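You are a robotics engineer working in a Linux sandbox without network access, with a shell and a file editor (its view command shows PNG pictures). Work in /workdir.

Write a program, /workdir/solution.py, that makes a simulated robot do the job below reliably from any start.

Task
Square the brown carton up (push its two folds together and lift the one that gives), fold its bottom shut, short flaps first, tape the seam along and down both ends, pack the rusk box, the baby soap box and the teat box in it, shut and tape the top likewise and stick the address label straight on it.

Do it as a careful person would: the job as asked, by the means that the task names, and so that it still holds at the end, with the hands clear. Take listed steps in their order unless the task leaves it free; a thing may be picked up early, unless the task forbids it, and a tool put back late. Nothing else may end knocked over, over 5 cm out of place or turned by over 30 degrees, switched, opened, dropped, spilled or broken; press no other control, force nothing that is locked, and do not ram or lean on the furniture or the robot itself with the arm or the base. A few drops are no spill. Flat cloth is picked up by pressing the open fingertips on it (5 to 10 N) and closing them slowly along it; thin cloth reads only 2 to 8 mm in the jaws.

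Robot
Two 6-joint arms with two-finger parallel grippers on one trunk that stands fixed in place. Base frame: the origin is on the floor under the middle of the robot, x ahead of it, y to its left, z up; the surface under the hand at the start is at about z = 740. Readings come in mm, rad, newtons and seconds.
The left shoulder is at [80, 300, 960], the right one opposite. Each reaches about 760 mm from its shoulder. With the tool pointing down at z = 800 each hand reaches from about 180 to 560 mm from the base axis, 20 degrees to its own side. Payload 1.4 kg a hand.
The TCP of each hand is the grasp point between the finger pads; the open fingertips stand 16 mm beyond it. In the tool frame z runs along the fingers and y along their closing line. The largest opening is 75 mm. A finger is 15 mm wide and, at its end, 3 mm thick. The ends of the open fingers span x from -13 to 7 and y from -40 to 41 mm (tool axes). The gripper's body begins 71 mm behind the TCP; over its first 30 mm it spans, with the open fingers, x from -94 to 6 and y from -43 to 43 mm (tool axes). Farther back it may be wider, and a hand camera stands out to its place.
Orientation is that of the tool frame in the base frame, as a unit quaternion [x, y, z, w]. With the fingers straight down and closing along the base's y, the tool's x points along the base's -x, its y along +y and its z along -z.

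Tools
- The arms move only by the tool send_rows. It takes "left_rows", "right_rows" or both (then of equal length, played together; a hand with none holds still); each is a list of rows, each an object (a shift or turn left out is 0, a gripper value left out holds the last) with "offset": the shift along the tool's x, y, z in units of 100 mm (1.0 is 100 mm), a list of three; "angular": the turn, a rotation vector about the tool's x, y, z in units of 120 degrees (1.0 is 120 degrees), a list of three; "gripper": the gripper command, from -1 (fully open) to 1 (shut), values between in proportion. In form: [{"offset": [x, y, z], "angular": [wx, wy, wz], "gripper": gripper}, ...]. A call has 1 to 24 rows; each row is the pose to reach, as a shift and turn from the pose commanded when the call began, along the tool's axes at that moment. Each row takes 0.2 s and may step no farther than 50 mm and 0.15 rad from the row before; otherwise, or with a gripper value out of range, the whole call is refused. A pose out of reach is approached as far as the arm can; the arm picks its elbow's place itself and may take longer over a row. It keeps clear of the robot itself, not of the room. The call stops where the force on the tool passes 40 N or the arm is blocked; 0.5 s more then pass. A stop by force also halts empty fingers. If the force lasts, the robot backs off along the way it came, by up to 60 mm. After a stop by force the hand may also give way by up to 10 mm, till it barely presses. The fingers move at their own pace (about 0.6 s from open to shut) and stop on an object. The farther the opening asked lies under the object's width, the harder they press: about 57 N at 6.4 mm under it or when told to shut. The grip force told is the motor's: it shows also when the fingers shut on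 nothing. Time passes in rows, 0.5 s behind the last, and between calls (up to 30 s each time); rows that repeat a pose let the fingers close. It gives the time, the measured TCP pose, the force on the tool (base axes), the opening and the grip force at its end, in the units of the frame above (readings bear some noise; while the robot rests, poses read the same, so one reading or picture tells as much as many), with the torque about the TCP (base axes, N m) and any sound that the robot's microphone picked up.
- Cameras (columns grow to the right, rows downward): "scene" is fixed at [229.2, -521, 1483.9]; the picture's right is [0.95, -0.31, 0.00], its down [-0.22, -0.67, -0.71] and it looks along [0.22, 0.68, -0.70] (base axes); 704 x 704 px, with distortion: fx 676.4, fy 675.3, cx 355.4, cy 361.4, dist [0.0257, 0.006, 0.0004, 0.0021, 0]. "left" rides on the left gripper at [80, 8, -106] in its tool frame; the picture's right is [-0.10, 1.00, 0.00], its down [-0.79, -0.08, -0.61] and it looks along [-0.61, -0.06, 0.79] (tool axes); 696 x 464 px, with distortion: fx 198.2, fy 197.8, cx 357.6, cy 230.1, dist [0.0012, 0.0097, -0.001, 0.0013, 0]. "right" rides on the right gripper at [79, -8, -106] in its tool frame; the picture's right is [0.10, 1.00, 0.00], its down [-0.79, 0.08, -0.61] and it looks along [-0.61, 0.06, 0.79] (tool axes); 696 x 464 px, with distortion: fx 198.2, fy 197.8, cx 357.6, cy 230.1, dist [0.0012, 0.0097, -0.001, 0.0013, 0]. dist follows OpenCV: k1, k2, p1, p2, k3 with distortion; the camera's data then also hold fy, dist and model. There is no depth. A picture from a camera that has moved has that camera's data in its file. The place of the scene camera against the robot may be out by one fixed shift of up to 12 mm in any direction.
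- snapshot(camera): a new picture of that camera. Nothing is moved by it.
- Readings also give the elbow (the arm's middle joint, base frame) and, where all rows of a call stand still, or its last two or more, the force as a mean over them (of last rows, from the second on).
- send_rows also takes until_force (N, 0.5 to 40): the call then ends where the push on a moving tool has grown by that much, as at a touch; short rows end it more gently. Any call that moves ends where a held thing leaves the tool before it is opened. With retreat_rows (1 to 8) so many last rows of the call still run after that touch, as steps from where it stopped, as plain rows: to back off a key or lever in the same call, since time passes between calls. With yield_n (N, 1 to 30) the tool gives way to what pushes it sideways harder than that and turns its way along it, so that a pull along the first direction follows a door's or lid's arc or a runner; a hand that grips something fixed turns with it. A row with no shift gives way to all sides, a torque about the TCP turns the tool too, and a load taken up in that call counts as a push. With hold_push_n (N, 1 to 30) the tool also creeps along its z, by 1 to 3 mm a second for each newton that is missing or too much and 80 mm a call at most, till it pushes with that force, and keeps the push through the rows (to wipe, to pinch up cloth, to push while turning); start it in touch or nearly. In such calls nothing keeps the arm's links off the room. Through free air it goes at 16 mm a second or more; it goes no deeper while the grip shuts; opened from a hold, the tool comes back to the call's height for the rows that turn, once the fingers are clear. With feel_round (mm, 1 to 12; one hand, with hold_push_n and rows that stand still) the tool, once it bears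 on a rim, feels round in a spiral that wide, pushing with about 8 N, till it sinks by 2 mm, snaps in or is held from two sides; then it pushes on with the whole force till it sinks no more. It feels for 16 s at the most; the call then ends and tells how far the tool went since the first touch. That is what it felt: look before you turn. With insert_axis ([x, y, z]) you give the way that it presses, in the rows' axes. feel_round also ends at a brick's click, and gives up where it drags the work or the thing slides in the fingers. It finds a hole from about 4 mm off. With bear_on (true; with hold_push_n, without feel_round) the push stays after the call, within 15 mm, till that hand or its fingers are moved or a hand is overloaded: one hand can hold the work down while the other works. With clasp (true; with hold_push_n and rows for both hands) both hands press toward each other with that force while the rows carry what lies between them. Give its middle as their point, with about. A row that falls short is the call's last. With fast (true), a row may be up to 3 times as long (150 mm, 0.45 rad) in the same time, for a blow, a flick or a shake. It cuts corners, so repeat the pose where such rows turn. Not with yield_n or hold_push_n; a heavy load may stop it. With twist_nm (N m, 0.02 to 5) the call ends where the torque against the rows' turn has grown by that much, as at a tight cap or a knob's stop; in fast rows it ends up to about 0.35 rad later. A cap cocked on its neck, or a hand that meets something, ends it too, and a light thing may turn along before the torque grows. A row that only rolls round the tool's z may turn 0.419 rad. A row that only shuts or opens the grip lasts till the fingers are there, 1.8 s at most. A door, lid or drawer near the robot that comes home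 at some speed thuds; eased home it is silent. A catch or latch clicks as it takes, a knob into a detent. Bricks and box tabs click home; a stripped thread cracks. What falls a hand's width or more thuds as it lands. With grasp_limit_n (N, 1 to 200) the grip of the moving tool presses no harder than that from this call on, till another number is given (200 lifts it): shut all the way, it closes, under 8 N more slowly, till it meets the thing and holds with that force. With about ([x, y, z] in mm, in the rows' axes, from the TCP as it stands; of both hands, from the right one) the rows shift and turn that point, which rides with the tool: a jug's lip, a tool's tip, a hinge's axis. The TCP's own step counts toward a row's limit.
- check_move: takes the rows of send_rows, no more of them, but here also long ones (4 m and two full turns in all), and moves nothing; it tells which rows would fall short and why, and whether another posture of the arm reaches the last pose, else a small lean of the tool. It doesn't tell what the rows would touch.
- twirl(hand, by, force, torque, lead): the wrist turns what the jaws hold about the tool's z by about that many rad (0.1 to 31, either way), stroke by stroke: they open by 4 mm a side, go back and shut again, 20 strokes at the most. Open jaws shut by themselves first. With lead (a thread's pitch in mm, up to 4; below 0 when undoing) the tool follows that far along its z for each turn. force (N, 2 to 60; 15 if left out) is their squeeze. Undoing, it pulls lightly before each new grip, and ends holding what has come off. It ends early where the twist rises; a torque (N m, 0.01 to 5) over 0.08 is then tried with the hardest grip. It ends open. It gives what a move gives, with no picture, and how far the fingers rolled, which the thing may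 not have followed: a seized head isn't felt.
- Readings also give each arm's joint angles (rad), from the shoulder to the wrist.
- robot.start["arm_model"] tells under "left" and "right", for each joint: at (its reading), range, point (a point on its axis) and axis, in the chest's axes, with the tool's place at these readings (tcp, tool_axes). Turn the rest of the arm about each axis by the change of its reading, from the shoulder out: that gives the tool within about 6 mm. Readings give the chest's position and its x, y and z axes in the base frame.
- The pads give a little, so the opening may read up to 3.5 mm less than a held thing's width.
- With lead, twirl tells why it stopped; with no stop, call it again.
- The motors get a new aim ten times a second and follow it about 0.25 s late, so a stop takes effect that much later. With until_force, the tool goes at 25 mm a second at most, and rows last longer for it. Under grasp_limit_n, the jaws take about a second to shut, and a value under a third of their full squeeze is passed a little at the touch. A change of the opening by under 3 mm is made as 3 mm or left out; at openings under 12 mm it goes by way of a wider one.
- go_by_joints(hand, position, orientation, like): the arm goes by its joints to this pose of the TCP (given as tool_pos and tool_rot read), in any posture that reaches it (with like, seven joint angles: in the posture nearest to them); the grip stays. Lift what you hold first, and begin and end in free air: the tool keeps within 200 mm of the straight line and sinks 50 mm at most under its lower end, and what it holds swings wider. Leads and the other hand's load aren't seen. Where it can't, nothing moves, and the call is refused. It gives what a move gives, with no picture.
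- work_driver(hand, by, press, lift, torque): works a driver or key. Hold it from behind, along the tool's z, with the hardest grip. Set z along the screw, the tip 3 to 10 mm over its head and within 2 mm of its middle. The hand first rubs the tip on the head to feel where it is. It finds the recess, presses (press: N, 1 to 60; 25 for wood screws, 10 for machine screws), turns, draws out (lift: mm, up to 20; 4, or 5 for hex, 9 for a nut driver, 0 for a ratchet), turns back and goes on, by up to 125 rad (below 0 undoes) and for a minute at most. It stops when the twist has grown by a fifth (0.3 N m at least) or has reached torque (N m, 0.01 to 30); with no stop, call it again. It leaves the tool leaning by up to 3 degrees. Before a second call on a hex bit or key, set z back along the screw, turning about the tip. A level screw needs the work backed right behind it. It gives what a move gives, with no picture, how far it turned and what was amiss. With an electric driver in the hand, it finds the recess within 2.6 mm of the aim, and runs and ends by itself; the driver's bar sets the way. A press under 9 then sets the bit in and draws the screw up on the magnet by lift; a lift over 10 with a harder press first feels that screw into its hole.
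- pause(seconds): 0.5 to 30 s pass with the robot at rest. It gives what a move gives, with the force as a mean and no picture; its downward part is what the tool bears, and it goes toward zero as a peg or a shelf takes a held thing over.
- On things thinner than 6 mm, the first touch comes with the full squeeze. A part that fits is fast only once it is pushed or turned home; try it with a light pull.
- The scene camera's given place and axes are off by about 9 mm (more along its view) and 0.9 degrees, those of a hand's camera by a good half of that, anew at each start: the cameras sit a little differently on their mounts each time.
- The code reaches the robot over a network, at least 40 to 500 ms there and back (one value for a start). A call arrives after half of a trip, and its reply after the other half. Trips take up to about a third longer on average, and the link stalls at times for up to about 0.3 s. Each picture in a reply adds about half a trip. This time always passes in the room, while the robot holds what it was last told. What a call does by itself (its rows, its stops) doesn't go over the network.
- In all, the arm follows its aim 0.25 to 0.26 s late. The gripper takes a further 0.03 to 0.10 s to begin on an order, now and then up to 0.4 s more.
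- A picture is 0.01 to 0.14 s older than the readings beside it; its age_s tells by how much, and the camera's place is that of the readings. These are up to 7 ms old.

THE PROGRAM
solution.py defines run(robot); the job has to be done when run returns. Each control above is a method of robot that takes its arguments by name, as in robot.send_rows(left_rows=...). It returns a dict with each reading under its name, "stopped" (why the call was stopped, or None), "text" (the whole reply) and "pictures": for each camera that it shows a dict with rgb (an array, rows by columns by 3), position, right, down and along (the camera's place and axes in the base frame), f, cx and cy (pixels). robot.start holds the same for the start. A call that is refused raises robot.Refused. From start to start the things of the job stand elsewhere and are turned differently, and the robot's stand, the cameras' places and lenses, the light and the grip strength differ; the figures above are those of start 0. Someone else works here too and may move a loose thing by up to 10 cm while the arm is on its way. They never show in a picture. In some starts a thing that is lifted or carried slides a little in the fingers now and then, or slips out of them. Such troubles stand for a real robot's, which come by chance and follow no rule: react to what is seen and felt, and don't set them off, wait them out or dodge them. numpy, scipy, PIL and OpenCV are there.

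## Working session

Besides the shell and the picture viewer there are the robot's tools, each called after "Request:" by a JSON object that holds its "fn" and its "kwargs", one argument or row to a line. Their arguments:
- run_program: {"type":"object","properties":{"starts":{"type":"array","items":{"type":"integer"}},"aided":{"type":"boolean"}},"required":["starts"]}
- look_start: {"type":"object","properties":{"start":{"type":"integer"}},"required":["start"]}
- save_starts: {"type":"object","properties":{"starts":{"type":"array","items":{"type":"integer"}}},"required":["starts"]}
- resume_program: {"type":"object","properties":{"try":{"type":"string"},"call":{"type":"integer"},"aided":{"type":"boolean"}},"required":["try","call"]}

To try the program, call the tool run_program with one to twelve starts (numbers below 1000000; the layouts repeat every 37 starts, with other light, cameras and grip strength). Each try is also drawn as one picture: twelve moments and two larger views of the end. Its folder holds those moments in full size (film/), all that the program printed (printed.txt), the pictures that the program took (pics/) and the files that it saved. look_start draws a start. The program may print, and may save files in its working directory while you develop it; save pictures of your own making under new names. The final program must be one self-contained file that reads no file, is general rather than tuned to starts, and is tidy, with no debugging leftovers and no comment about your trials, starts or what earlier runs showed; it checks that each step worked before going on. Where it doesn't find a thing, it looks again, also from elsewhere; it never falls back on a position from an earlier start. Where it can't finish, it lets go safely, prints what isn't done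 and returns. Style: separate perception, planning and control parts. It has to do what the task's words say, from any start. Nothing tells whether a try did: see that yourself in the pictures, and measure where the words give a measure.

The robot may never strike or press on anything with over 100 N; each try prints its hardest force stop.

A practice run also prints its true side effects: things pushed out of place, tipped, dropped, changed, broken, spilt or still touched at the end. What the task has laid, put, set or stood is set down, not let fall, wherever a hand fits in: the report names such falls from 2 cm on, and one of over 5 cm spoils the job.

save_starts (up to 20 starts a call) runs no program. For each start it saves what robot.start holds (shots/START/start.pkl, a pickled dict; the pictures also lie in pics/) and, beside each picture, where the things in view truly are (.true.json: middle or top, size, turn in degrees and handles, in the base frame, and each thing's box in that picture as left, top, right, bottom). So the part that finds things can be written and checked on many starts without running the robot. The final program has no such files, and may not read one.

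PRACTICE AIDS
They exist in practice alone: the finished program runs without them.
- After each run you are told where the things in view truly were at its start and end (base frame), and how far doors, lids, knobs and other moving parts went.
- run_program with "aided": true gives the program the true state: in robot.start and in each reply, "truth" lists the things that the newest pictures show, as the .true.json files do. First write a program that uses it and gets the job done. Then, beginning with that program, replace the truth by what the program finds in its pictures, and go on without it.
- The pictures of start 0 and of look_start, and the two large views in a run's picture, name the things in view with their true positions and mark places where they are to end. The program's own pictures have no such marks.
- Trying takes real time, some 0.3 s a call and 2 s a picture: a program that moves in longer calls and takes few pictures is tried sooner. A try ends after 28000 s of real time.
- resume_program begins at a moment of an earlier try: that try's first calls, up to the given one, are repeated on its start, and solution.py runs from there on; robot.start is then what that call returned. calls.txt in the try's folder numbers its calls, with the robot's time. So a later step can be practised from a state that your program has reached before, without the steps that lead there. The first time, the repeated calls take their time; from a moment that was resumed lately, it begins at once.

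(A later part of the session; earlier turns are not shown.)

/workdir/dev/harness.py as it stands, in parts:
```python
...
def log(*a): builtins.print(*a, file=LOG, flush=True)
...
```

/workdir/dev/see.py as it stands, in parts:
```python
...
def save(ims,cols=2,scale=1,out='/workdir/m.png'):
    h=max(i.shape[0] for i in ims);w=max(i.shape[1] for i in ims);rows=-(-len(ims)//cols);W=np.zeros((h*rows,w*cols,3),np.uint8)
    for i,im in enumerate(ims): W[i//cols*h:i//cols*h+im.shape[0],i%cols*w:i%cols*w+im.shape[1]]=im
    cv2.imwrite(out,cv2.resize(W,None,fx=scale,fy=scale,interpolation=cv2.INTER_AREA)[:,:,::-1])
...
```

```bash
cd /workdir; python3 - <<'E'
from PIL import Image
ims=[Image.open(f'runs/109_start87/{n}.png') for n in ('far_long','trouble154','trouble173','trouble198')]
print([i.size for i in ims])
W=Image.new('RGB',(1400,1400))
for k,i in enumerate(ims):
    W.paste(i.crop((170,200,570,600)).resize((700,700),Image.LANCZOS),((k%2)*700,(k//2)*700))
W.save('m.png')
E
grep -n "def long_pinch" -A22 src/f_poses.py; grep -n "class Carton" -A75 src/c_room.py
```

```text
[(704, 704), (704, 704), (704, 704), (704, 704)]
88:def long_pinch(C, side, deg):
89-    """The left jaws on a long flap's near end, the fingers nearly along its hinge."""
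90-    way = SIDES[side][1]
91-    slant = np.interp(C[2, 3] - TABLE, (TOP, HALF_HEIGHT + FLAP), (57 + 5 * way, 64))
92-    return flap_pinch(C, side, deg, -slant * way, 93 * way, 60, way)
93-
94-
95-def flap_push(C, side, deg, lean, along):
96-    """Shut fingers on a flap: their slanted back on its free edge at first, then their tips on its face."""
97-    n = C[:3, :3] @ SIDES[side]
98-    R = frame(n * sind(lean) - Z * cosd(lean), n)
99-    F = flap_frame(C, side, deg)
100-    if deg < 45 + lean:
101-        return put(app(F, (along, FLAP, CARD / 2)), R, (-21, 0, 3))
102-    return put(app(F, (along, PUSH_RADIUS, CARD / 2)), R, (np.interp(deg - lean, (80, 130), (-8, 6)), 0, 16))
103-
104-
105-PUSH_RADIUS, FORK = 60.0, 36.0
106-FOLDED = 55.0                           # beyond this a short flap is no longer pinched
107-SPRUNG, HANDED_OVER = 40.0, 65.0        # where a long flap springs back to, and where one hand takes it over from the other
108-
109-
110-def near_short_push(C, deg):
55:class Carton:
56-    """The erected carton: x along its length, z out of the end that is being worked on."""
57-
58-    def __init__(self, T, other_end_open, skew=0.0):
59-        self.pose = T
60-        self.skew = skew        # how far the short walls are turned clockwise from square
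61-        self.flaps = dict.fromkeys(SIDES, 0.0)
62-        self.creased = {}       # the angles that bent flaps spring back to
63-        self.other_end_open, self.taped = other_end_open, False
64-
65-    def bend(self, side, deg):
66-        self.flaps[side] = min(deg, 90)
67-        self.creased[side] = max(self.creased.get(side, 0), 0.52 * deg)
68-
69-    def squared_about(self, side):
70-        """The pose of a square carton that shares this wall."""
71-        wall, turn = SIDES[side] * (HALF_LENGTH, HALF_WIDTH, 0), rot(Z, -self.skew)
72-        return self.pose @ (pose(wall, turn) @ pose(-wall) if "short" in side else pose(turn @ wall - wall))
73-
74-    def nudged(self, change):
75-        """A copy with changes to its pose (six numbers), its skew and its four flaps."""
76-        other = copy.copy(self)
77-        other.pose, other.skew = nudged(self.pose, change), self.skew + change[6]
78-        other.flaps = {side: deg + more for (side, deg), more in zip(self.flaps.items(), change[7:])}
79-        return other
80-
81-    def panels(self):
82-        """Each wall and each flap as a thin block."""
83-        panels = []
84-        for side, n in SIDES.items():
85-            C = self.squared_about(side)
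86-            distance, half = (HALF_LENGTH, HALF_WIDTH) if n[0] else (HALF_WIDTH, HALF_LENGTH)
87-            panels.append(block(C @ pose(n * (distance + CARD / 2), frame(n, Z)), (2 * HALF_HEIGHT, 2 * half, CARD)))
88-            for F in flap_frame(C, side, self.flaps[side]), flap_frame(C, side, 0 if self.other_end_open else 90, -1):
89-                panels.append(block(F @ pose(Y * FLAP / 2), (2 * half - 8 * abs(n[0]), FLAP, CARD)))
90-        return panels
91-
92-    def blocks(self):
93-        below = FLAP if self.other_end_open else CARD
94-        half = HALF_LENGTH + HALF_WIDTH * abs(sind(self.skew)) + CARD, HALF_WIDTH * cosd(self.skew) + CARD, HALF_HEIGHT
95-        parts = {"carton": block(self.pose @ pose(-Z * below / 2), 2 * np.array(half) + Z * below)}
96-        for side, deg in self.flaps.items():
97-            width = 2 * (HALF_WIDTH if SIDES[side][0] else HALF_LENGTH)
98-            parts[side] = block(flap_frame(self.squared_about(side), side, deg) @ pose(Y * FLAP / 2), (width, FLAP, CARD))
99-        return parts
100-
101-
102-class Room:
103-    """What stands in the arms' way, as blocks (pose, half size) by name."""
104-
105-    def __init__(self):
106-        self.things = {"table": block(pose((500, 0, TABLE - 50)), (2000, 2000, 100)),
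107-                       "stand": block(pose((45, 0, 820)), (246, 866, 80)),
108-                       "mast": block(pose((-62, 0, 1200)), (80, 80, 700))}
109-        self.carton = None
110-
111-    def place(self, name, T):
112-        if name == "carton":
113-            self.carton.pose = T
114-        else:
115-            self.things[name] = block(T, SIZES[name])
116-        if name == "label":
117-            self.things["feeder"] = block(T @ pose((26, 0, -38)), FEEDER)
118-
119-    def furnish(self):
120-        self.things.update({part: (self.things["label"][0] @ at, half) for part, (at, half) in FITTINGS.items()})
121-
122-    def lay_out(self, name, F):
123-        """Notes a thing as it lies before the work, at the frame F on the table."""
124-        if name == "carton":
125-            self.carton = Carton(lying_pose(F, 2), True, 88)
126-        else:
127-            self.place(name, raised(F, FEEDER[2] if name == "label" else SIZES[name][2] / 2))
128-
129-    def take_out(self, name):
130-        if name == "carton":
```

View /workdir/m.png

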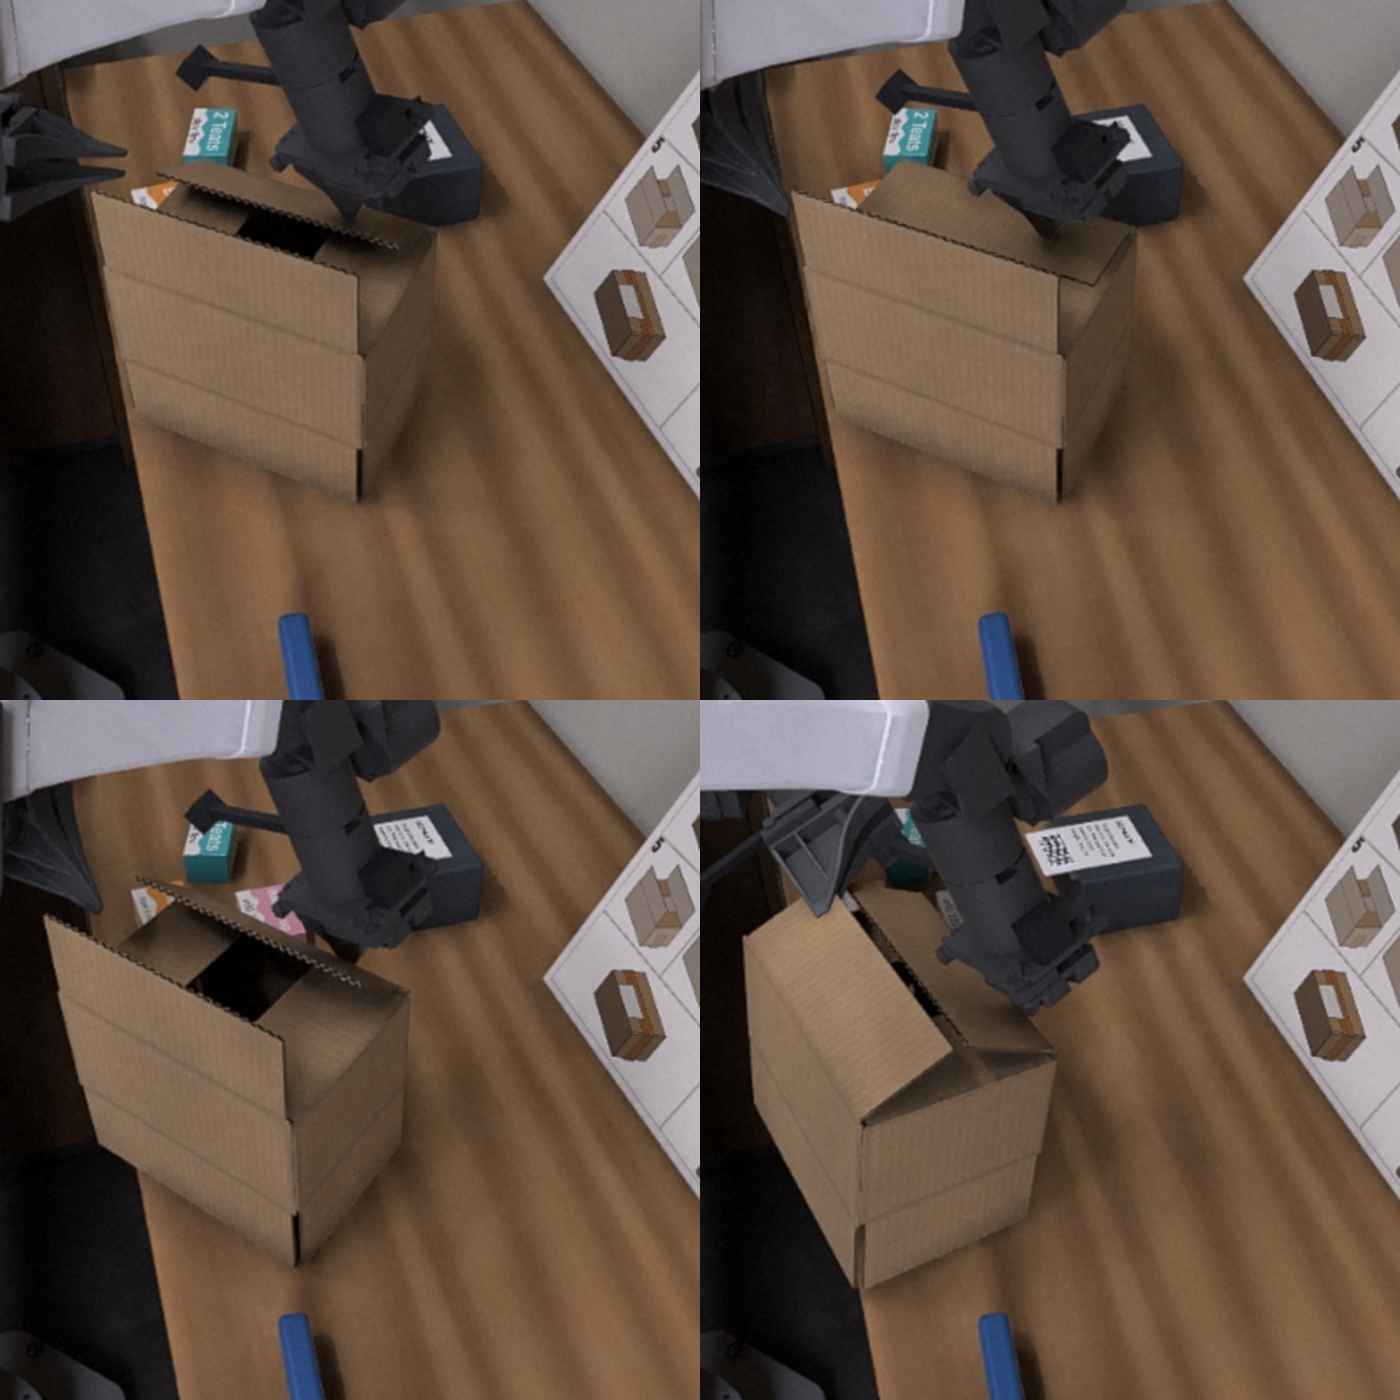

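```bash
cd /workdir; sed -n 60,150p src/f_poses.py; grep -n "^HALF_LENGTH\|^FLAP\|^TOP\|^CARD\|HALF_WIDTH.*=" src/c_room.py | head; grep -h "left it" runs/9[0-9]_*/log.txt runs/10[0-9]_*/log.txt 2>/dev/null | grep "bb=6\|bb=5\|bb=7" | grep -v "fb=" | sed 's/.*d\[/d[/' | awk '{print $1,$2}' | tr '\n' ' '
```

```text
def tipped(C, deg):
    """The lying carton, tipped about the far edge that it rests on."""
    edge = np.array([0, -HALF_WIDTH - CARD, -HALF_HEIGHT - FLAP])
    return C @ pose(edge, rot(X, -deg)) @ pose(-edge)


def roof_hook(C, deg):
    """The open jaws lift that flap while the carton tips; they are turned as they will be once it is TIPPED."""
    return put(tip_of(roof_pinch(tipped(C, deg))), roof_pinch(tipped(C, TIPPED))[:3, :3])


def aloft(C, height):
    """The open carton with its lowest corner at this height over the table."""
    return raised(C, TABLE + height + abs(C[2, :3]) @ (END, HALF_WIDTH + CARD, HALF_HEIGHT + FLAP) - C[2, 3])


def way_onto_top(start, end):
    return [aloft(between(tipped(start, TIPPED), end, f), 15) for f in np.linspace(0, 1, 13)] + [end]


def near_short_pinch(C, deg):
    return flap_pinch(C, "near short", deg, -20, 0, 52, 1)


def far_short_pinch(C, deg):
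    return flap_pinch(C, "far short", deg, 28, -10, 52, -1)


def long_pinch(C, side, deg):
    """The left jaws on a long flap's near end, the fingers nearly along its hinge."""
    way = SIDES[side][1]
    slant = np.interp(C[2, 3] - TABLE, (TOP, HALF_HEIGHT + FLAP), (57 + 5 * way, 64))
    return flap_pinch(C, side, deg, -slant * way, 93 * way, 60, way)


def flap_push(C, side, deg, lean, along):
    """Shut fingers on a flap: their slanted back on its free edge at first, then their tips on its face."""
    n = C[:3, :3] @ SIDES[side]
    R = frame(n * sind(lean) - Z * cosd(lean), n)
    F = flap_frame(C, side, deg)
    if deg < 45 + lean:
        return put(app(F, (along, FLAP, CARD / 2)), R, (-21, 0, 3))
    return put(app(F, (along, PUSH_RADIUS, CARD / 2)), R, (np.interp(deg - lean, (80, 130), (-8, 6)), 0, 16))


PUSH_RADIUS, FORK = 60.0, 36.0
FOLDED = 55.0                           # beyond this a short flap is no longer pinched
SPRUNG, HANDED_OVER = 40.0, 65.0        # where a long flap springs back to, and where one hand takes it over from the other


def near_short_push(C, deg):
    return flap_push(C, "near short", deg, np.interp(deg, (135, 165), (-26, -15)), 0)


def fork_push(C, side, deg, R, along):
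    """Open jaws astride a flap, the outer finger's pad on its face."""
    outer = np.sign(R[:, 1] @ C[:3, :3] @ SIDES[side])
    return put(app(flap_frame(C, side, deg), (along, PUSH_RADIUS - 4, CARD / 2)), R, (0, outer * FORK / 2, 16))


def near_short_fork(C, deg):
    return fork_push(C, "near short", deg, near_short_pinch(C, np.interp(deg, (0, 60), (-10, -25)))[:3, :3], 0)


def far_short_fork(C, deg):
    return fork_push(C, "far short", deg, far_short_pinch(C, np.interp(deg, (10, 60), (10, 0)))[:3, :3], -10)


def flap_load(C, side, deg, T):
    """What the fingers exert to hold a flap at deg against its crease."""
    moment = (230 if "short" in side else 340) * np.interp(deg, (-10, 20, 90, 160), (0, 0.85, 1, 1.2))
    return [(-flap_frame(C, side, max(deg, 30))[:3, 2] * moment / PUSH_RADIUS, tip_of(T))]


def far_long_press(C, deg, height=0):
    """The right fingertips on the far long flap, clear of the near one's swing."""
    return put(app(flap_frame(C, "far long", deg), (-65, 44, CARD / 2)) + Z * height, aimed(20 + height / 4, facing(C) - 150, 45))


def seam_hold(C, deg=90):
    """The left fingertips on both long flaps, near the end where the tape will finish; with the jaws' opening."""
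    _, across, height = app(flap_frame(np.eye(4), "far long", deg), (0, 56, CARD / 2))
    return put(app(C, (-60, 0, height)), aimed(35, facing(C) - 180), (7, 0, 16)), min(2 * across, 75)


def side_hold(C, height=0):
    """Shut fingertips on the far long flap, out of the tape gun's way."""
    return put(app(C, (-80, 60, TOP + height)), aimed(58, -85, -45))


def wall_touch(point, normal, lean, slant):
4:HALF_LENGTH, HALF_WIDTH, HALF_HEIGHT, CARD, FLAP = 110.0, 75.0, 50.5, 3.5, 76.0
d[7,0,0] -2.0deg d[3,-4,0] -2.0deg d[6,-2,0] -2.0deg d[4,0,0] 0.0deg d[5,-2,0] -1.0deg d[5,-3,0] -1.0deg d[6,-2,0] -2.0deg d[5,0,0] 0.0deg d[4,-3,0] -3.0deg d[6,-2,0] -3.0deg d[3,-2,0] -1.0deg d[10,-3,0] -1.0deg d[6,-2,0] -2.0deg d[11,-1,0] 0.0deg 
```

```bash
cd /workdir; cat src/d_control.py; python3 - <<'E'
from PIL import Image
ims=[Image.open(f'runs/109_start87/{n}.png') for n in ('trouble154',)]
ims[0].crop((120,220,320,420)).resize((800,800),Image.LANCZOS).save('m.png')
E
```

```text
# ----------------------------------------------------------------- control

PARKED = {LEFT: pose((330, 330, 960), down(0)), RIGHT: pose((380, -380, 930), down(0))}
MOST_WIND_UP = np.array([7, 7, 5, 2.8, 2.8, 1.0]) / JOINT_STIFFNESS


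def in_steps(ways, step, turn):
    """Cuts the hands' ways, each a list of poses from where it is, into equally many steps of at most this length and turn."""
    paths = {hand: [] for hand in ways}
    for i in range(1, max(map(len, ways.values()))):
        legs = {hand: (way[min(i, len(way)) - 1], way[min(i, len(way) - 1)]) for hand, way in ways.items()}
        count = 1 + int(max(max(np.divide(gap(*leg), (step, turn))) for leg in legs.values()))
        for hand, leg in legs.items():
            paths[hand] += [between(*leg, (k + 1) / count) for k in range(count)]
    return paths


class Arms:
    """Moves both arms by poses in the base frame and keeps their readings."""

    def __init__(self, robot, room):
        self.robot, self.room = robot, room
        self.calibration = {hand: Calibration(hand) for hand in HANDS}
        self.reading, self.read, self.angles, self.opening, self.heard = {}, {}, {}, {}, []
        self.adrift = set()
        self.absorb(robot.start)
        self.command, self.aim = dict(self.reading), dict(self.read)
        self.bias = {hand: np.zeros(6) for hand in HANDS}
        self.held = {}

    def absorb(self, reply):
        for hand in HANDS:
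            if hand + "_tool_pos" in reply:
                self.reading[hand] = pose(reply[hand + "_tool_pos"], Rotation.from_quat(reply[hand + "_tool_rot"]).as_matrix())
                self.read[hand] = self.calibration[hand].true(self.reading[hand])
                self.angles[hand], self.opening[hand] = reply[hand + "_joint angles"], reply[hand + "_width"]
        self.heard += [line for line in reply.get("text", "").split("\n") if line.startswith("heard")]
        return reply

    def call(self, control, **arguments):
        try:
            return self.absorb(getattr(self.robot, control)(**arguments))
        except self.robot.Refused as refusal:
            raise Trouble(refusal) from None

    def recalibrate(self, hand, calibration):
        self.calibration[hand] = calibration
        self.read[hand], self.aim[hand] = calibration.true(self.reading[hand]), calibration.true(self.command[hand])

    def rows(self, hand, path, opening):
        rows = []
        for T in path:
            step = inv(self.command[hand]) @ T
            rows.append({"offset": (step[:3, 3] / 100).tolist(), "angular": (rotvec(step[:3, :3]) / np.radians(120)).tolist()})
            if opening is not None and hand not in self.held:
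                rows[-1]["gripper"] = float(np.clip(1 - opening / 37.5, -1, 1))
        return rows

    def play(self, paths, jaws=None, **options):
        """Sends each hand through its poses, one row each, going on after a row that falls only slightly short."""
        ways = {hand: [self.command[hand], *map(self.calibration[hand].command, path)] for hand, path in paths.items()}
        commands = in_steps(ways, 49, 0.148)
        while any(commands.values()):
            rows = {hand + "_rows": self.rows(hand, path[:24], (jaws or {}).get(hand)) for hand, path in commands.items()}
            reply = self.call("send_rows", **rows, **options)
            short = re.search(r"\w+ hand out of reach.*?row (\d+).*?short by ([\d.]+) mm and ([\d.]+) rad", reply["text"])
            if reply["stopped"] or short:
                self.adrift |= set(HANDS)
            if reply["stopped"] or short and (float(short[2]) > 3 or float(short[3]) > 0.06):
                self.command, self.aim = dict(self.reading), dict(self.read)
                raise Trouble(reply["stopped"] or short[0])
            done = int(short[1]) if short else 24
            for hand, path in commands.items():
                self.command[hand], commands[hand] = path[:done][-1], path[done:]
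                self.aim[hand] = self.calibration[hand].true(self.command[hand]) if commands[hand] else paths[hand][-1]

    def regain(self, hand):
        """After a stop the commanded pose is known only roughly; an absolute move in free air makes it exact again."""
        if hand in self.adrift:
            T = self.command[hand]
            with suppress(Trouble):
                self.call("go_by_joints", hand=hand, position=T[:3, 3].tolist(), like=list(self.angles[hand]),
                          orientation=Rotation.from_matrix(T[:3, :3]).as_quat().tolist())
                self.adrift.remove(hand)
            log('regain', hand, hand in self.adrift, change_from(T, self.reading[hand]).round(1))

    def lines(self, goals, step=25, turn=0.12, jaws=None, **options):
        """Straight moves of one hand or both through their lists of poses."""
        ways = {hand: [self.aim[hand]] + (way if isinstance(way, list) else [way]) for hand, way in goals.items()}
        self.play(in_steps(ways, step, turn), jaws, **options)

    def line(self, hand, way, jaws=None, **options):
        self.lines({hand: way}, jaws={hand: jaws}, **options)

    def grip(self, hand, opening, **options):
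        self.play({hand: [self.aim[hand]]}, {hand: opening}, **options)

    def take_up(self, hand, name, grip):
        """Notes that a thing now goes with a hand; grip is the hand's pose in the thing's frame."""
        width = min(self.opening[hand], SIZES[name][1])
        self.held[hand] = SimpleNamespace(name=name, grip=grip, origin=self.room.things.pop(name)[0], width=width)

    def load(self, hand):
        return load_balls(self.held[hand].name, self.held[hand].grip) if hand in self.held else ()

    def clearance(self, hand, opening=0):
        other = OTHER[hand]
        balls = {h: np.array([*hand_balls(max(self.opening[h], opening * (h == hand))), *self.load(h)]) for h in HANDS}
        return Clearance(hand, balls[hand], self.room.blocks(), arm_balls(other, joints(other, self.read[other]), balls[other]))

    def travel(self, hand, T, jaws=None, step=40, turn=0.14):
        """Takes a hand to a pose through free air, round whatever is in the way."""
        if leeway(hand, T) < 0:
            raise Trouble(f"out of the {hand} arm's reach")
        self.regain(hand)
        if near(self.aim[hand], T, 1, 0.01):
            return
        way = plan_path(self.clearance(hand, jaws or 0), joints(hand, self.aim[hand]), joints(hand, T))
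        path = []
        for a, b in zip(way, way[1:]):
            probe = tool_pose(hand, np.linspace(a, b, 11))
            count = 1 + int(10 * max(max(np.divide(gap(A, B), (step, turn))) for A, B in zip(probe, probe[1:])))
            path += [*tool_pose(hand, np.linspace(a, b, count + 1)), tool_pose(hand, b)][1:]
        self.bias[hand] = np.zeros(6)
        self.play({hand: path[:-1]}, {hand: jaws})
        self.regain(hand)

    def park(self, hand):
        self.travel(hand, PARKED[hand], jaws=0)

    def withdraw(self, hand):
        """Takes a hand out of touch, along its fingers or upward, whichever leaves it more room."""
        def room(end):
            return sum(min(margin(hand, [between(T, end, f)], self.room.blocks(), self.load(hand)), 20) for f in (0.3, 0.6, 1))

        T = self.read[hand]
        best = max((T, backed(T, 45), raised(T, 45), raised(backed(T, 30), 30)), key=room)
        self.line(hand, [T, T, best], jaws=max(self.opening[hand] + 12, 20) * (self.opening[hand] > 1), step=8)

    def leaning(self, hand, T, loads=()):
        """The aim that puts the soft arm at T while it exerts the loads."""
        q = joints(hand, T)
        if leeway(hand, T) < -0.1:
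            raise Trouble(f"out of the {hand} arm's reach")
        return tool_pose(hand, q + np.clip(wind_up(hand, q, loads) + self.bias[hand], -MOST_WIND_UP, MOST_WIND_UP))

    def servo(self, hand, T, loads=(), along=None, within=4.0, tries=2, step=6, turn=0.06):
        """Moves to T under the expected loads and makes up for what the joints give way; tells the miss."""
        for _ in range(tries):
            self.lines({hand: self.leaning(hand, T, loads), **(along or {})}, step, turn)
            error = joints(hand, T) - joints(hand, self.read[hand])
            self.bias[hand] = np.clip(self.bias[hand] + 0.7 * error, -MOST_WIND_UP, MOST_WIND_UP)
            miss = np.linalg.norm(tip_of(T) - tip_of(self.read[hand]))
            if miss < within:
                break
        return miss

    def settle(self, hand, T):
        """Moves to T in free air and makes up for the height that the joints' friction leaves it off."""
        self.line(hand, T, step=5)
        for _ in range(3):
            miss = T[2, 3] - self.read[hand][2, 3]
            if abs(miss) > 0.7:
                self.line(hand, raised(self.aim[hand], miss))

    def feel_down(self, hand, T, step=5):
        """Presses lightly on what is thought to lie under the tool at T; tells how much higher it is."""
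        for depth in range(step, 16, step):
            self.line(hand, raised(T, -depth), step=5)
            found = tip_of(self.read[hand])[2] - tip_of(T)[2]
            if found + depth > 3.5:
                break
        return found

    def lift(self, hand, height):
        self.line(hand, eased(hand, raised(self.aim[hand], height)), step=15)

    def lower(self, hand, T):
        """Goes down to T, but no farther than till what the hand holds bears on something."""
        start = self.aim[hand]
        depth = start[2, 3] - T[2, 3]
        for height in [h for h in (40, 32, 24, 16, 8) if h < depth - 4] + [0]:
            self.line(hand, between(T, start, height / depth), step=10)
            if self.read[hand][2, 3] > self.aim[hand][2, 3] + 5:
                break
        log('lowered', height, round(self.read[hand][2, 3] - self.aim[hand][2, 3], 1))

    def picture(self, camera):
        return self.call("snapshot", camera=camera)["pictures"][camera]
```

View /workdir/m.png

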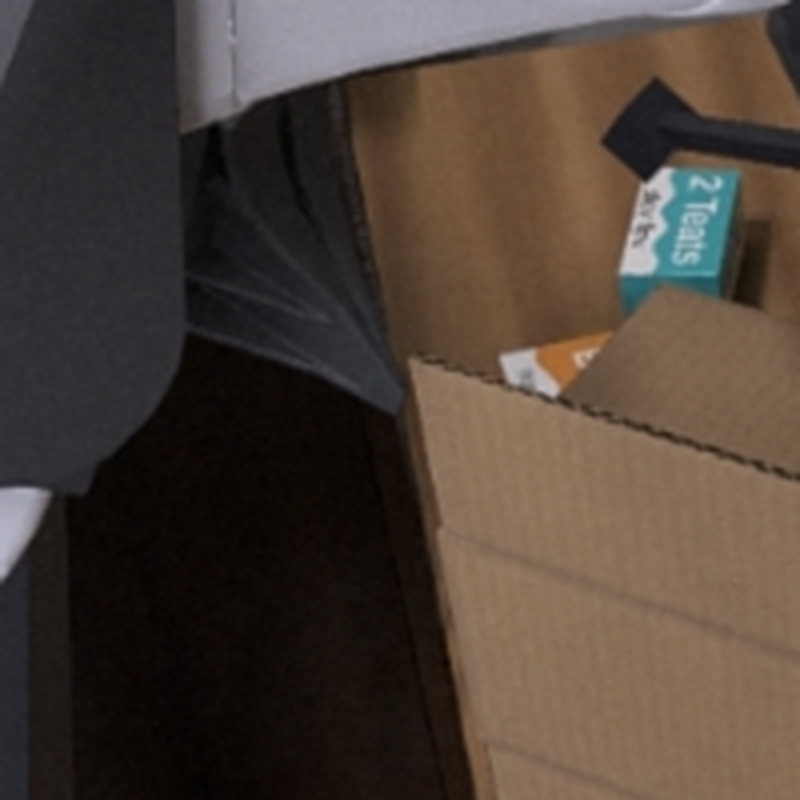

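```bash
cd /workdir; python3 - <<'E'
import glob,re
for f in sorted(glob.glob('runs/*/log.txt'),key=lambda f:int(f.split('/')[1].split('_')[0])):
    n=int(f.split('/')[1].split('_')[0])
    if n<80: continue
    L=open(f).read().split('\n')
    for i,l in enumerate(L):
        if 'near long 80' in l:
            g=lambda s:(re.search(r'Le\[.*?\]',s) or [''])[0]+' '+(re.search(r'd\[.*',s) or [''])[0]+' '+' '.join(re.findall(r'f[bt]=\d+|w\d\.\d',s))
            print(f.split('/')[1], g(L[i-1]),'|',g(L[i]))
E
sed -n 40,58p src/f_poses.py; grep -n "def note" -A32 dev/harness.py
```

```text
082_start0  d[7,1,0] -1.0deg t90 fb=27 |  d[7,1,0] -1.0deg t90 fb=79
082_start0  d[7,1,0] -0.0deg t90 fb=90 ft=28 |  d[7,1,0] -0.0deg t90 ft=79
085_start3  d[5,2,0] -1.0deg t90 fb=28 |  d[5,1,0] -1.0deg t90 fb=79
085_start30  d[4,2,0] -1.0deg t90 fb=26 |  d[4,0,0] 0.0deg t90 fb=78
085_start30  d[5,-2,0] -1.0deg t90 fb=90 ft=28 |  d[6,-2,0] -1.0deg t90 fb=90 ft=78
085_start6  d[4,1,0] -1.0deg t90 fb=27 |  d[5,0,0] 0.0deg t90 fb=78
085_start6  d[5,0,0] -1.0deg t90 fb=90 ft=28 |  d[5,0,0] -1.0deg t90 fb=90 ft=78
085_start4  d[5,2,0] -1.0deg t90 fb=27 |  d[6,1,0] -1.0deg t90 fb=79
085_start4  d[6,0,0] -0.0deg t90 fb=90 ft=28 | Le[-3,0,1] d[5,0,0] -0.0deg t90 fb=90 ft=78
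085_start10  d[5,1,0] -1.0deg t90 fb=27 |  d[6,0,0] -1.0deg t90 fb=78
085_start16  d[5,0,0] -1.0deg t90 fb=28 |  d[5,1,0] 0.0deg t90 fb=79
085_start16  d[4,-1,0] -1.0deg t90 fb=90 ft=28 |  d[5,-1,0] -1.0deg t90 fb=90 ft=79
085_start11  d[4,3,0] 0.0deg t90 fb=27 |  d[5,1,0] 0.0deg t90 fb=78
086_start11  d[4,-1,0] -1.0deg t90 fb=27 |  d[6,-2,0] -1.0deg t90 fb=78
086_start25  d[3,3,0] -1.0deg t90 fb=27 |  d[4,1,0] 0.0deg t90 fb=78
086_start25  d[4,-1,0] -1.0deg t90 fb=90 ft=28 |  d[4,-1,0] -1.0deg t90 ft=78
086_start3  d[9,2,0] -1.0deg t90 fb=27 |  d[10,2,0] -1.0deg t90 fb=78
086_start10  d[2,1,0] -1.0deg t90 fb=28 |  d[4,1,0] -1.0deg t90 fb=78
088_start5  d[5,1,0] -1.0deg t90 fb=27 |  d[6,0,0] -1.0deg t90 fb=78
088_start5  d[6,1,0] -1.0deg t90 fb=90 ft=27 |  d[6,1,0] -1.0deg t90 fb=90 ft=78
088_start3  d[3,0,0] -1.0deg t90 fb=27 |  d[3,-1,0] -1.0deg t90 fb=78
088_start3  d[4,0,0] -1.0deg t90 fb=90 ft=28 |  d[4,0,0] -1.0deg t90 fb=90 ft=78
088_start20  d[5,1,0] -1.0deg t90 fb=27 |  d[7,1,0] -1.0deg t90 fb=78
088_start20  d[6,2,0] -1.0deg t90 fb=90 ft=28 |  d[6,1,0] -1.0deg t90 fb=90 ft=78
092_start0  d[7,-1,0] -1.0deg t90 fb=27 |  d[7,-1,0] -1.0deg t90 fb=78
092_start0  d[5,-2,0] 0.0deg t90 fb=90 ft=28 |  d[5,-2,0] 0.0deg t90 fb=90 ft=78
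092_start15 Le[4,3,3] d[-9,7,0] 1.0deg t90 fb=27 | Le[7,2,0] d[-7,4,0] 1.0deg t90 fb=77 ft=3
092_start15  d[6,-1,1] -2.0deg t90 fb=90 ft=27 |  d[6,0,0] -2.0deg t90 ft=78
092_start2  d[3,2,0] 0.0deg t90 fb=28 |  d[3,1,0] -1.0deg t90 fb=78
092_start2 Le[-3,1,-2] d[0,0,0] -1.0deg t90 fb=90 ft=28 | Le[-3,1,-2] d[0,0,0] -1.0deg t90 fb=90 ft=79
092_start33  d[7,-2,0] -2.0deg t90 fb=26 | Le[4,1,-2] d[6,-2,0] -2.0deg t90 fb=77
092_start33  d[7,-2,0] -1.0deg t90 fb=90 ft=28 |  d[7,-2,0] -1.0deg t90 fb=90 ft=78
092_start1  d[1,1,0] -1.0deg t90 fb=27 |  d[2,0,0] -1.0deg t90 fb=78
092_start10  d[3,-2,0] -2.0deg t90 fb=27 |  d[3,-2,0] -2.0deg t90 fb=78
092_start10  d[4,-1,0] -1.0deg t90 fb=90 ft=28 |  d[4,-1,0] -1.0deg t90 ft=78
092_start11  d[3,-2,0] -1.0deg t90 fb=27 |  d[4,-2,0] -1.0deg t90 fb=78
092_start11 Le[-3,0,-2] d[3,-5,0] -2.0deg t90 fb=90 ft=28 |  d[3,-4,0] -2.0deg t90 fb=90 ft=79
093_start33 Le[3,3,2] d[7,-1,0] -1.0deg t90 fb=26 | Le[3,2,-1] d[7,-2,0] -1.0deg t90 fb=77
093_start33  d[7,-2,0] -1.0deg t90 fb=90 ft=28 |  d[7,-2,0] -1.0deg t90 ft=78
094_start18 Le[1,3,-1] d[-8,5,0] -1.0deg t90 fb=27 |  d[-7,4,0] 0.0deg t90 fb=78
094_start18  d[6,-2,0] -2.0deg t90 fb=90 ft=28 |  d[6,-2,0] -1.0deg t90 ft=78
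094_start44  d[6,-5,0] -4.0deg t90 fb=26 |  d[6,-5,0] -4.0deg t90 fb=78
094_start44  d[5,-2,0] -1.0deg t90 fb=90 ft=28 |  d[5,-2,0] -1.0deg t90 fb=90 ft=78
094_start45  d[5,-1,0] -1.0deg t90 fb=27 |  d[6,-1,0] -1.0deg t90 fb=79
094_start45  d[2,2,0] 0.0deg t90 fb=90 ft=28 |  d[3,2,0] -1.0deg t90 ft=79
094_start46  d[5,1,0] -1.0deg t90 fb=27 |  d[6,0,0] -1.0deg t90 fb=78
094_start50  d[5,-2,0] -1.0deg t90 fb=27 |  d[5,-2,0] -1.0deg t90 fb=78
094_start50  d[9,0,0] 0.0deg t90 fb=90 ft=28 | Le[-3,0,0] d[10,-1,0] 0.0deg t90 ft=78
094_start49  d[5,3,0] 0.0deg t90 fb=28 |  d[6,1,0] 0.0deg t90 fb=78
094_start49  d[4,-2,0] -1.0deg t90 fb=90 ft=29 |  d[4,-1,0] -1.0deg t90 ft=79
094_start1  d[-4,8,1] 2.0deg t90 fb=27 | Le[3,-1,0] d[1,7,0] 1.0deg t90 fb=78
094_start1  d[2,-4,0] -2.0deg t90 fb=90 ft=28 |  d[1,-3,0] -2.0deg t90 ft=78
095_start17  d[4,-1,0] -1.0deg t90 fb=28 |  d[5,-2,0] -1.0deg t90 fb=78
095_start17  d[6,-3,0] -1.0deg t90 fb=90 ft=28 |  d[7,-2,0] -1.0deg t90 ft=78
095_start18  d[5,-2,0] -3.0deg t90 fb=26 |  d[5,-2,0] -2.0deg t90 fb=77
095_start18  d[5,2,0] 0.0deg t90 fb=90 ft=27 |  d[5,2,0] 0.0deg t90 fb=90 ft=78
095_start14  d[6,-3,0] -4.0deg t91 fb=25 | Le[5,0,0] d[6,-3,0] -4.0deg t90 fb=77
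095_start14  d[4,-2,0] -1.0deg t90 fb=90 ft=28 |  d[5,-2,0] -1.0deg t90 fb=90 ft=78
095_start15  d[6,2,0] -1.0deg t90 fb=26 |  d[7,1,0] -1.0deg t90 fb=77
095_start15  d[7,-2,0] -2.0deg t90 fb=90 ft=28 |  d[7,-2,0] -2.0deg t90 ft=78
095_start21  d[6,-2,0] -2.0deg t91 fb=26 |  d[6,-2,0] -2.0deg t90 fb=78
095_start21  d[5,-1,0] -1.0deg t90 fb=90 ft=28 |  d[5,0,0] -1.0deg t90 ft=79
095_start19  d[4,1,0] -1.0deg t90 fb=27 |  d[4,0,0] -1.0deg t90 fb=78
095_start19  d[1,1,0] 0.0deg t90 fb=90 ft=28 |  d[1,1,0] 0.0deg t90 fb=90 ft=79
095_start22  d[7,0,0] 0.0deg t90 fb=27 |  d[8,1,0] -1.0deg t90 fb=78
095_start22  d[8,1,0] 0.0deg t90 fb=90 ft=27 |  d[8,1,0] 0.0deg t90 fb=90 ft=78
095_start1  d[1,-2,-2] -2.0deg t92 fb=24 |  d[3,-3,-2] -2.0deg t92 fb=76
096_start26  d[2,0,0] -1.0deg t90 w2.7 w0.0 |  d[3,1,0] -1.0deg t90 fb=78
096_start26  d[1,-1,0] -1.0deg t90 w2.7 w0.0 fb=90 |  d[1,0,0] -2.0deg t90 fb=90 ft=79
096_start33  d[5,-3,0] -2.0deg t90 w2.6 w0.0 | Le[3,0,-2] d[5,-4,0] -2.0deg t90 fb=77
096_start33  d[8,-4,0] -1.0deg t90 w2.4 w0.0 fb=90 |  d[8,-4,0] -1.0deg t90 ft=78
096_start23  d[5,-1,0] -1.0deg t90 w2.5 w0.0 |  d[7,0,0] 0.0deg t90 fb=78
096_start23  d[2,3,0] 0.0deg t90 w2.5 w0.0 fb=90 |  d[4,2,0] 0.0deg t90 fb=90 ft=79
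096_start28  d[5,1,0] -1.0deg t90 w2.5 w0.0 |  d[6,1,0] 0.0deg t90 fb=78
096_start28  d[5,-2,0] -1.0deg t90 w2.5 w0.0 fb=90 |  d[5,-1,0] -1.0deg t90 fb=90 ft=78
096_start14  d[2,-3,0] -1.3deg t90 w2.6 w0.0 |  d[2,-1,0] -1.3deg t90 fb=78
100_start1  d[8,-2,0] -2.0deg t90 w2.7 w0.0 |  d[7,0,0] -2.0deg t90 fb=77
100_start1 Le[-1,0,-3] d[8,-4,0] -2.0deg t90 w2.5 w0.0 fb=90 |  d[6,-3,0] -3.0deg t90 ft=78
100_start29  d[5,-2,0] -1.0deg t90 w2.5 w0.0 |  d[6,0,0] -1.0deg t90 fb=78
100_start29  d[5,-1,0] 0.0deg t90 w2.5 w0.0 fb=90 |  d[5,0,0] -1.0deg t90 fb=90 ft=79
100_start27  d[4,0,0] 0.0deg t90 w2.4 w0.0 |  d[4,0,0] 0.0deg t90 fb=78
100_start27  d[6,1,0] 0.0deg t90 w2.4 w0.0 fb=90 |  d[6,1,0] 0.0deg t90 ft=78
100_start35  d[5,0,0] 0.0deg t90 w2.7 w0.0 |  d[6,0,0] 0.0deg t90 fb=78
100_start35  d[4,-1,0] -1.0deg t90 w2.5 w0.0 fb=90 |  d[4,-1,0] 0.0deg t90 fb=90 ft=78
100_start32  d[6,-2,0] -2.0deg t90 w2.6 w0.0 |  d[7,-1,0] -2.0deg t90 fb=78
100_start32 Le[-2,2,-2] d[4,-2,0] -1.0deg t90 w2.6 w0.0 fb=90 |  d[4,-1,0] -1.0deg t90 fb=90 ft=78
100_start24  d[6,-2,0] -2.0deg t90 w2.6 w0.0 |  d[6,-1,0] -1.0deg t90 fb=78
100_start24  d[1,2,0] 0.0deg t90 w2.6 w0.0 fb=90 |  d[2,2,0] 0.0deg t90 fb=90 ft=78
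100_start14  d[3,-2,0] -2.0deg t90 w2.7 w0.0 |  d[3,-1,0] -2.0deg t90 fb=77
100_start36  d[3,-3,0] -2.0deg t90 w2.8 w0.0 |  d[3,-1,0] -2.0deg t90 fb=77
100_start36  d[7,1,0] -1.0deg t90 w2.4 w0.0 fb=90 |  d[7,1,0] -1.0deg t90 ft=77
100_start31  d[5,-3,0] -1.0deg t90 w2.6 w0.0 |  d[6,-2,0] -1.0deg t90 fb=78
100_start31  d[3,-3,0] 0.0deg t90 w2.5 w0.0 fb=90 |  d[4,-3,0] 0.0deg t90 fb=90 ft=78
109_start22215 Le[0,2,-2] d[7,-1,0] -3.0deg t90 w2.9 w0.0 |  d[7,0,0] -3.0deg t90 fb=78
109_start22215  d[4,-1,0] -1.0deg t90 w2.6 w0.0 fb=90 |  d[4,-1,0] -1.0deg t90 ft=78
109_start25916  d[3,-2,0] -1.0deg t90 w2.6 w0.0 |  d[4,0,0] 0.0deg t90 fb=78
109_start25916  d[3,-3,0] 0.0deg t90 w2.5 w0.0 fb=90 |  d[3,-2,0] 0.0deg t90 fb=90 ft=79
109_start87 Le[-11,-9,-1] d[-11,-31,0] -7.3deg t90 w3.0 w0.0 | Le[5,-1,29] d[-20,-31,10] -23.3deg t99 fb=58
109_start29633 Le[1,3,-2] d[9,0,0] -1.0deg t90 w2.5 w0.0 |  d[11,0,0] -1.0deg t90 fb=78
109_start29633  d[6,-3,0] -1.0deg t90 w2.5 w0.0 fb=90 |  d[6,-2,0] -1.0deg t90 ft=78
109_start3700  d[6,-2,0] -2.0deg t90 w2.9 w0.0 | Le[4,0,0] d[6,-1,0] -1.0deg t90 fb=78
109_start3700  d[5,-2,0] 0.0deg t90 w2.5 w0.0 fb=90 |  d[6,-2,0] 0.0deg t90 fb=90 ft=78
def fold_load(F, deg):
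    across = np.interp(deg, (10, 30, 50, 70, 90, 110, 135), (14, 11, 8, 7.5, 4, 0, -2))
    return F[:3, :3] @ (0, across, np.interp(deg, (10, 30, 50, 70, 85, 100, 135), (1, 0, -3, -8, -17, -12, -7)))


def facing(C):
    return heading(-C[:3, 0]) % 360


def flap_pinch(C, side, deg, slant, along, out, turn):
    """Jaws round a flap, the fingers in its plane and slanted toward its x."""
    z = X * sind(slant) - Y * cosd(slant)
    return flap_frame(C, side, deg) @ put((along, out, 0), frame(z, turn * np.cross(Z, z)))


def roof_pinch(C):
    """The left jaws on the flap that is uppermost while the carton lies."""
    return flap_pinch(C, "far long", 0, -30, 0, 50, 1)

39:def note(job, tag='', snap=None, cam='scene'):
40-    a = job.arms; s = a.robot
41-    if snap: shot(job, cam, snap)
42-    T = s.now; ab = lambda k: ''.join(w[0] for w in k.split()[:2]); out = []
43-    if DRY: T = {}
44-    for h in HANDS:
45-        F = a.push(h); e = tip_of(a.read[h]) - tip_of(a.aim[h])
46-        if np.linalg.norm(e) > 3: out.append(f'{h[0].upper()}e{ints(e)}F{ints(F)}')
47-    out += [f'w{a.opening[h]:.1f}' for h in HANDS if 'pinch' in str(tag)]
48-    out += [f"{ab(k)}={T[k]['now']:.0f}" for k in sorted(T) if ('flap' in k and abs(T[k]['now']) > 3) or k == 'left wall']
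49-    c = T.get('brown carton')
50-    if c and job.room.carton and c['tilt'] > 60:
51-        C = job.room.carton.pose; D = true_carton(T, C)
52-        out.append(f"d{ints(app(inv(C), D[:3, 3]))} {wrap(facing(D) - facing(C)):.1f}deg t{c['tilt']}")
53-    elif c: out.append(f"{ints(c['centre'])} y{c['yaw']:.0f} t{c['tilt']}")
54-    log(f'[{s.t:.0f}] {tag}', *out, *a.heard[getattr(a, 'told', 0):]); a.told = len(a.heard)
55-def gun_note(job, w):
56-    a = job.arms; C = job.room.carton.pose; G = a.read[RIGHT] @ inv(a.held[RIGHT].grip); t = a.robot.now.get('blue tape gun')
57-    c = a.robot.now.get('brown carton'); log(f'[{a.robot.t:.0f}] {w} roller{ints(app(inv(C) @ G, ROLLER))} n{np.degrees(np.arctan2(-G[:3, 0] @ C[:3, 0], -G[2, 0])):.0f}', ints(C[:3, :3].T @ (t['centre'] - G[:3, 3])) if t else '', 'd' + ints(app(inv(C), true_carton(a.robot.now, C)[:3, 3])) if c else '', *[l[7:] for l in a.heard[getattr(a, 'told', 0):]]); a.told = len(a.heard)
58-TN = {'stuck label': 'address label', 'label': 'address label', 'gun': 'blue tape gun', 'carton': 'brown carton'}
59-def vision_miss(eyes, name, T):
60-    if name != 'carton':
61-        t = T.get(TN.get(name, name)); C = eyes.pose_of(name)
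62-        return t and f"{ints(C[:3, 3] - t['centre'])}{wrap(heading(C[:3, 0]) - t['yaw'] + 90 * ('label' in name), 180):.0f}"
63-    P = np.array([b[0][:3, 3] for b in eyes.room.carton.panels()]); e = {}
64-    for k, t in T.items():
65-        if k == 'brown carton' or 'wall' in k or 'flap' in k:
66-            Q = P[::3] if 'flap' not in k else np.delete(P, slice(0, 12, 3), 0); d = Q - t['centre']; e[k] = d[np.linalg.norm(d, axis=1).argmin()]
67-    if e: m = np.median([*e.values()], 0); return f"{ints(m)}~{max(np.linalg.norm(v - m) for v in e.values()):.0f}"
68-def sight_note(eyes, view, name, fits): eyes.fits.append([100 * f[2] for f in fits])
69-_sight = Eyes.sight
70:def noted_sight(eyes, views, name, span=0, turn=0, scatter=1):
71-    if DRY: return True
72-    r = eyes.arms.robot; eyes.fits = []
73-    for view in views: pickle.dump(dict(state_of(r.job), view={k: v for k, v in vars(view).items() if k not in ('rgb', 'tone')}, truth=view.truth, args=(name, span, turn)), open(f'v/{view.n}_{name[:4]}{span or ""}.pkl', 'wb'))
74-    ok = _sight(eyes, views, name, span, turn, scatter); f = sys._getframe()
75-    while (not isinstance(f.f_locals.get('self'), Job) or f.f_code.co_name in ('reach_for', 'approach', 'pinch')) and f.f_code.co_name not in ('trial', 'survey'): f = f.f_back
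76-    c = eyes.room.carton
77-    if span: log(f'@{view.n} {f.f_code.co_name} {view.hand[0]} {name[:4]}', ints(eyes.fits[0] if len(views) == 1 else [max(q) for q in eyes.fits]), vision_miss(eyes, name, r.now if len(views) == 1 else r.truth) if ok else 'NO', ints([c.skew, *c.flaps.values()]) if name == 'carton' and len(views) == 1 else '')
78-    return ok
79-def place_note(eyes, name, hand, q, ch):
80-    r = eyes.arms.robot; f = sys._getframe()
81-    while not isinstance(f.f_locals.get('self'), Job) or f.f_code.co_name in ('reach_for', 'pinch'): f = f.f_back
82-    if not DRY: log(f'@{r.n} glance {f.f_code.co_name} {hand[0]} {name[:4]}', ints(eyes.fits[-1]), ints(ch[:2]), vision_miss(eyes, name, r.now))
83-Eyes.fits = []
84-_view = Eyes.view
85:def noted_view(eyes, hand, target):
86-    v = _view(eyes, hand, target); r = eyes.arms.robot; v.n, v.truth = r.n, r.now
87-    if not DRY: os.makedirs('v', exist_ok=True); cv2.imwrite(f'v/{r.n}.png', v.rgb[:, :, ::-1])
88-    return v
89-Eyes.view = noted_view
90-Eyes.sight = noted_sight
91-def state_of(job):
92-    d = {k: v for k, v in job.__dict__.items() if k not in ('room', 'arms', 'eyes')}
93-    if d.get('layout'): d['layout'] = {k: v for k, v in vars(d['layout']).items() if k != 'room'}
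94-    return dict(job=d, things=job.room.things, carton=job.room.carton and job.room.carton.__dict__, aim=job.arms.aim, bias=job.arms.bias, held=job.arms.held, command=job.arms.command, errors={h: c.errors for h, c in job.arms.calibration.items()}, doubt=job.eyes.doubt)
95-def mark(job, name):
96-    n = job.arms.robot.n; log(f'== {name}: call {n} t {job.arms.robot.t:.0f}')
97-    pickle.dump(state_of(job), open(f'state_{n}.pkl', 'wb'))
98-def restore(job, st):
99-    job.__dict__.update(st['job']); job.room.things = st['things']; a = job.arms
100-    if st['job'].get('layout'): job.layout = Layout.__new__(Layout); vars(job.layout).update(st['job']['layout'], room=job.room)
101-    if st['carton']: job.room.carton = Carton(None, 0); job.room.carton.__dict__.update(st['carton'])
102-    a.bias, a.held, a.command = st['bias'], st.get('held', {}), dict(st.get('command', st['aim']))
103-    for h in HANDS: a.recalibrate(h, Calibration(h, st['errors'][h]) if 'errors' in st else a.calibration[h])
104-    if 'doubt' in st: job.eyes.doubt = st['doubt']
105-def begin(robot, run=None, call=0):
106-    job = Job(Spy(robot, call))
107-    f = f'/workdir/runs/{run}/state_{call}.pkl'; job.arms.robot.job = job
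108-    if not os.path.exists(f): f = f'/workdir/runs/{run}/st/{call}.pkl'
109-    if run and os.path.exists(f):
110-        restore(job, pickle.load(open(f, 'rb')))
111-    if DRY:
112-        if run: job.arms.robot.r.T = dict(job.arms.command); job.arms.read = dict(job.arms.aim)
113-        play = job.arms.play
114-        def checked(paths, jaws=None, **k):
115-            a = job.arms; n = max(map(len, paths.values())); w = {}; m = 9; keep = dict(a.read)
116-            for i in range(n):
117-                a.read.update({h: p[min(i, len(p) - 1)] for h, p in paths.items()})
```

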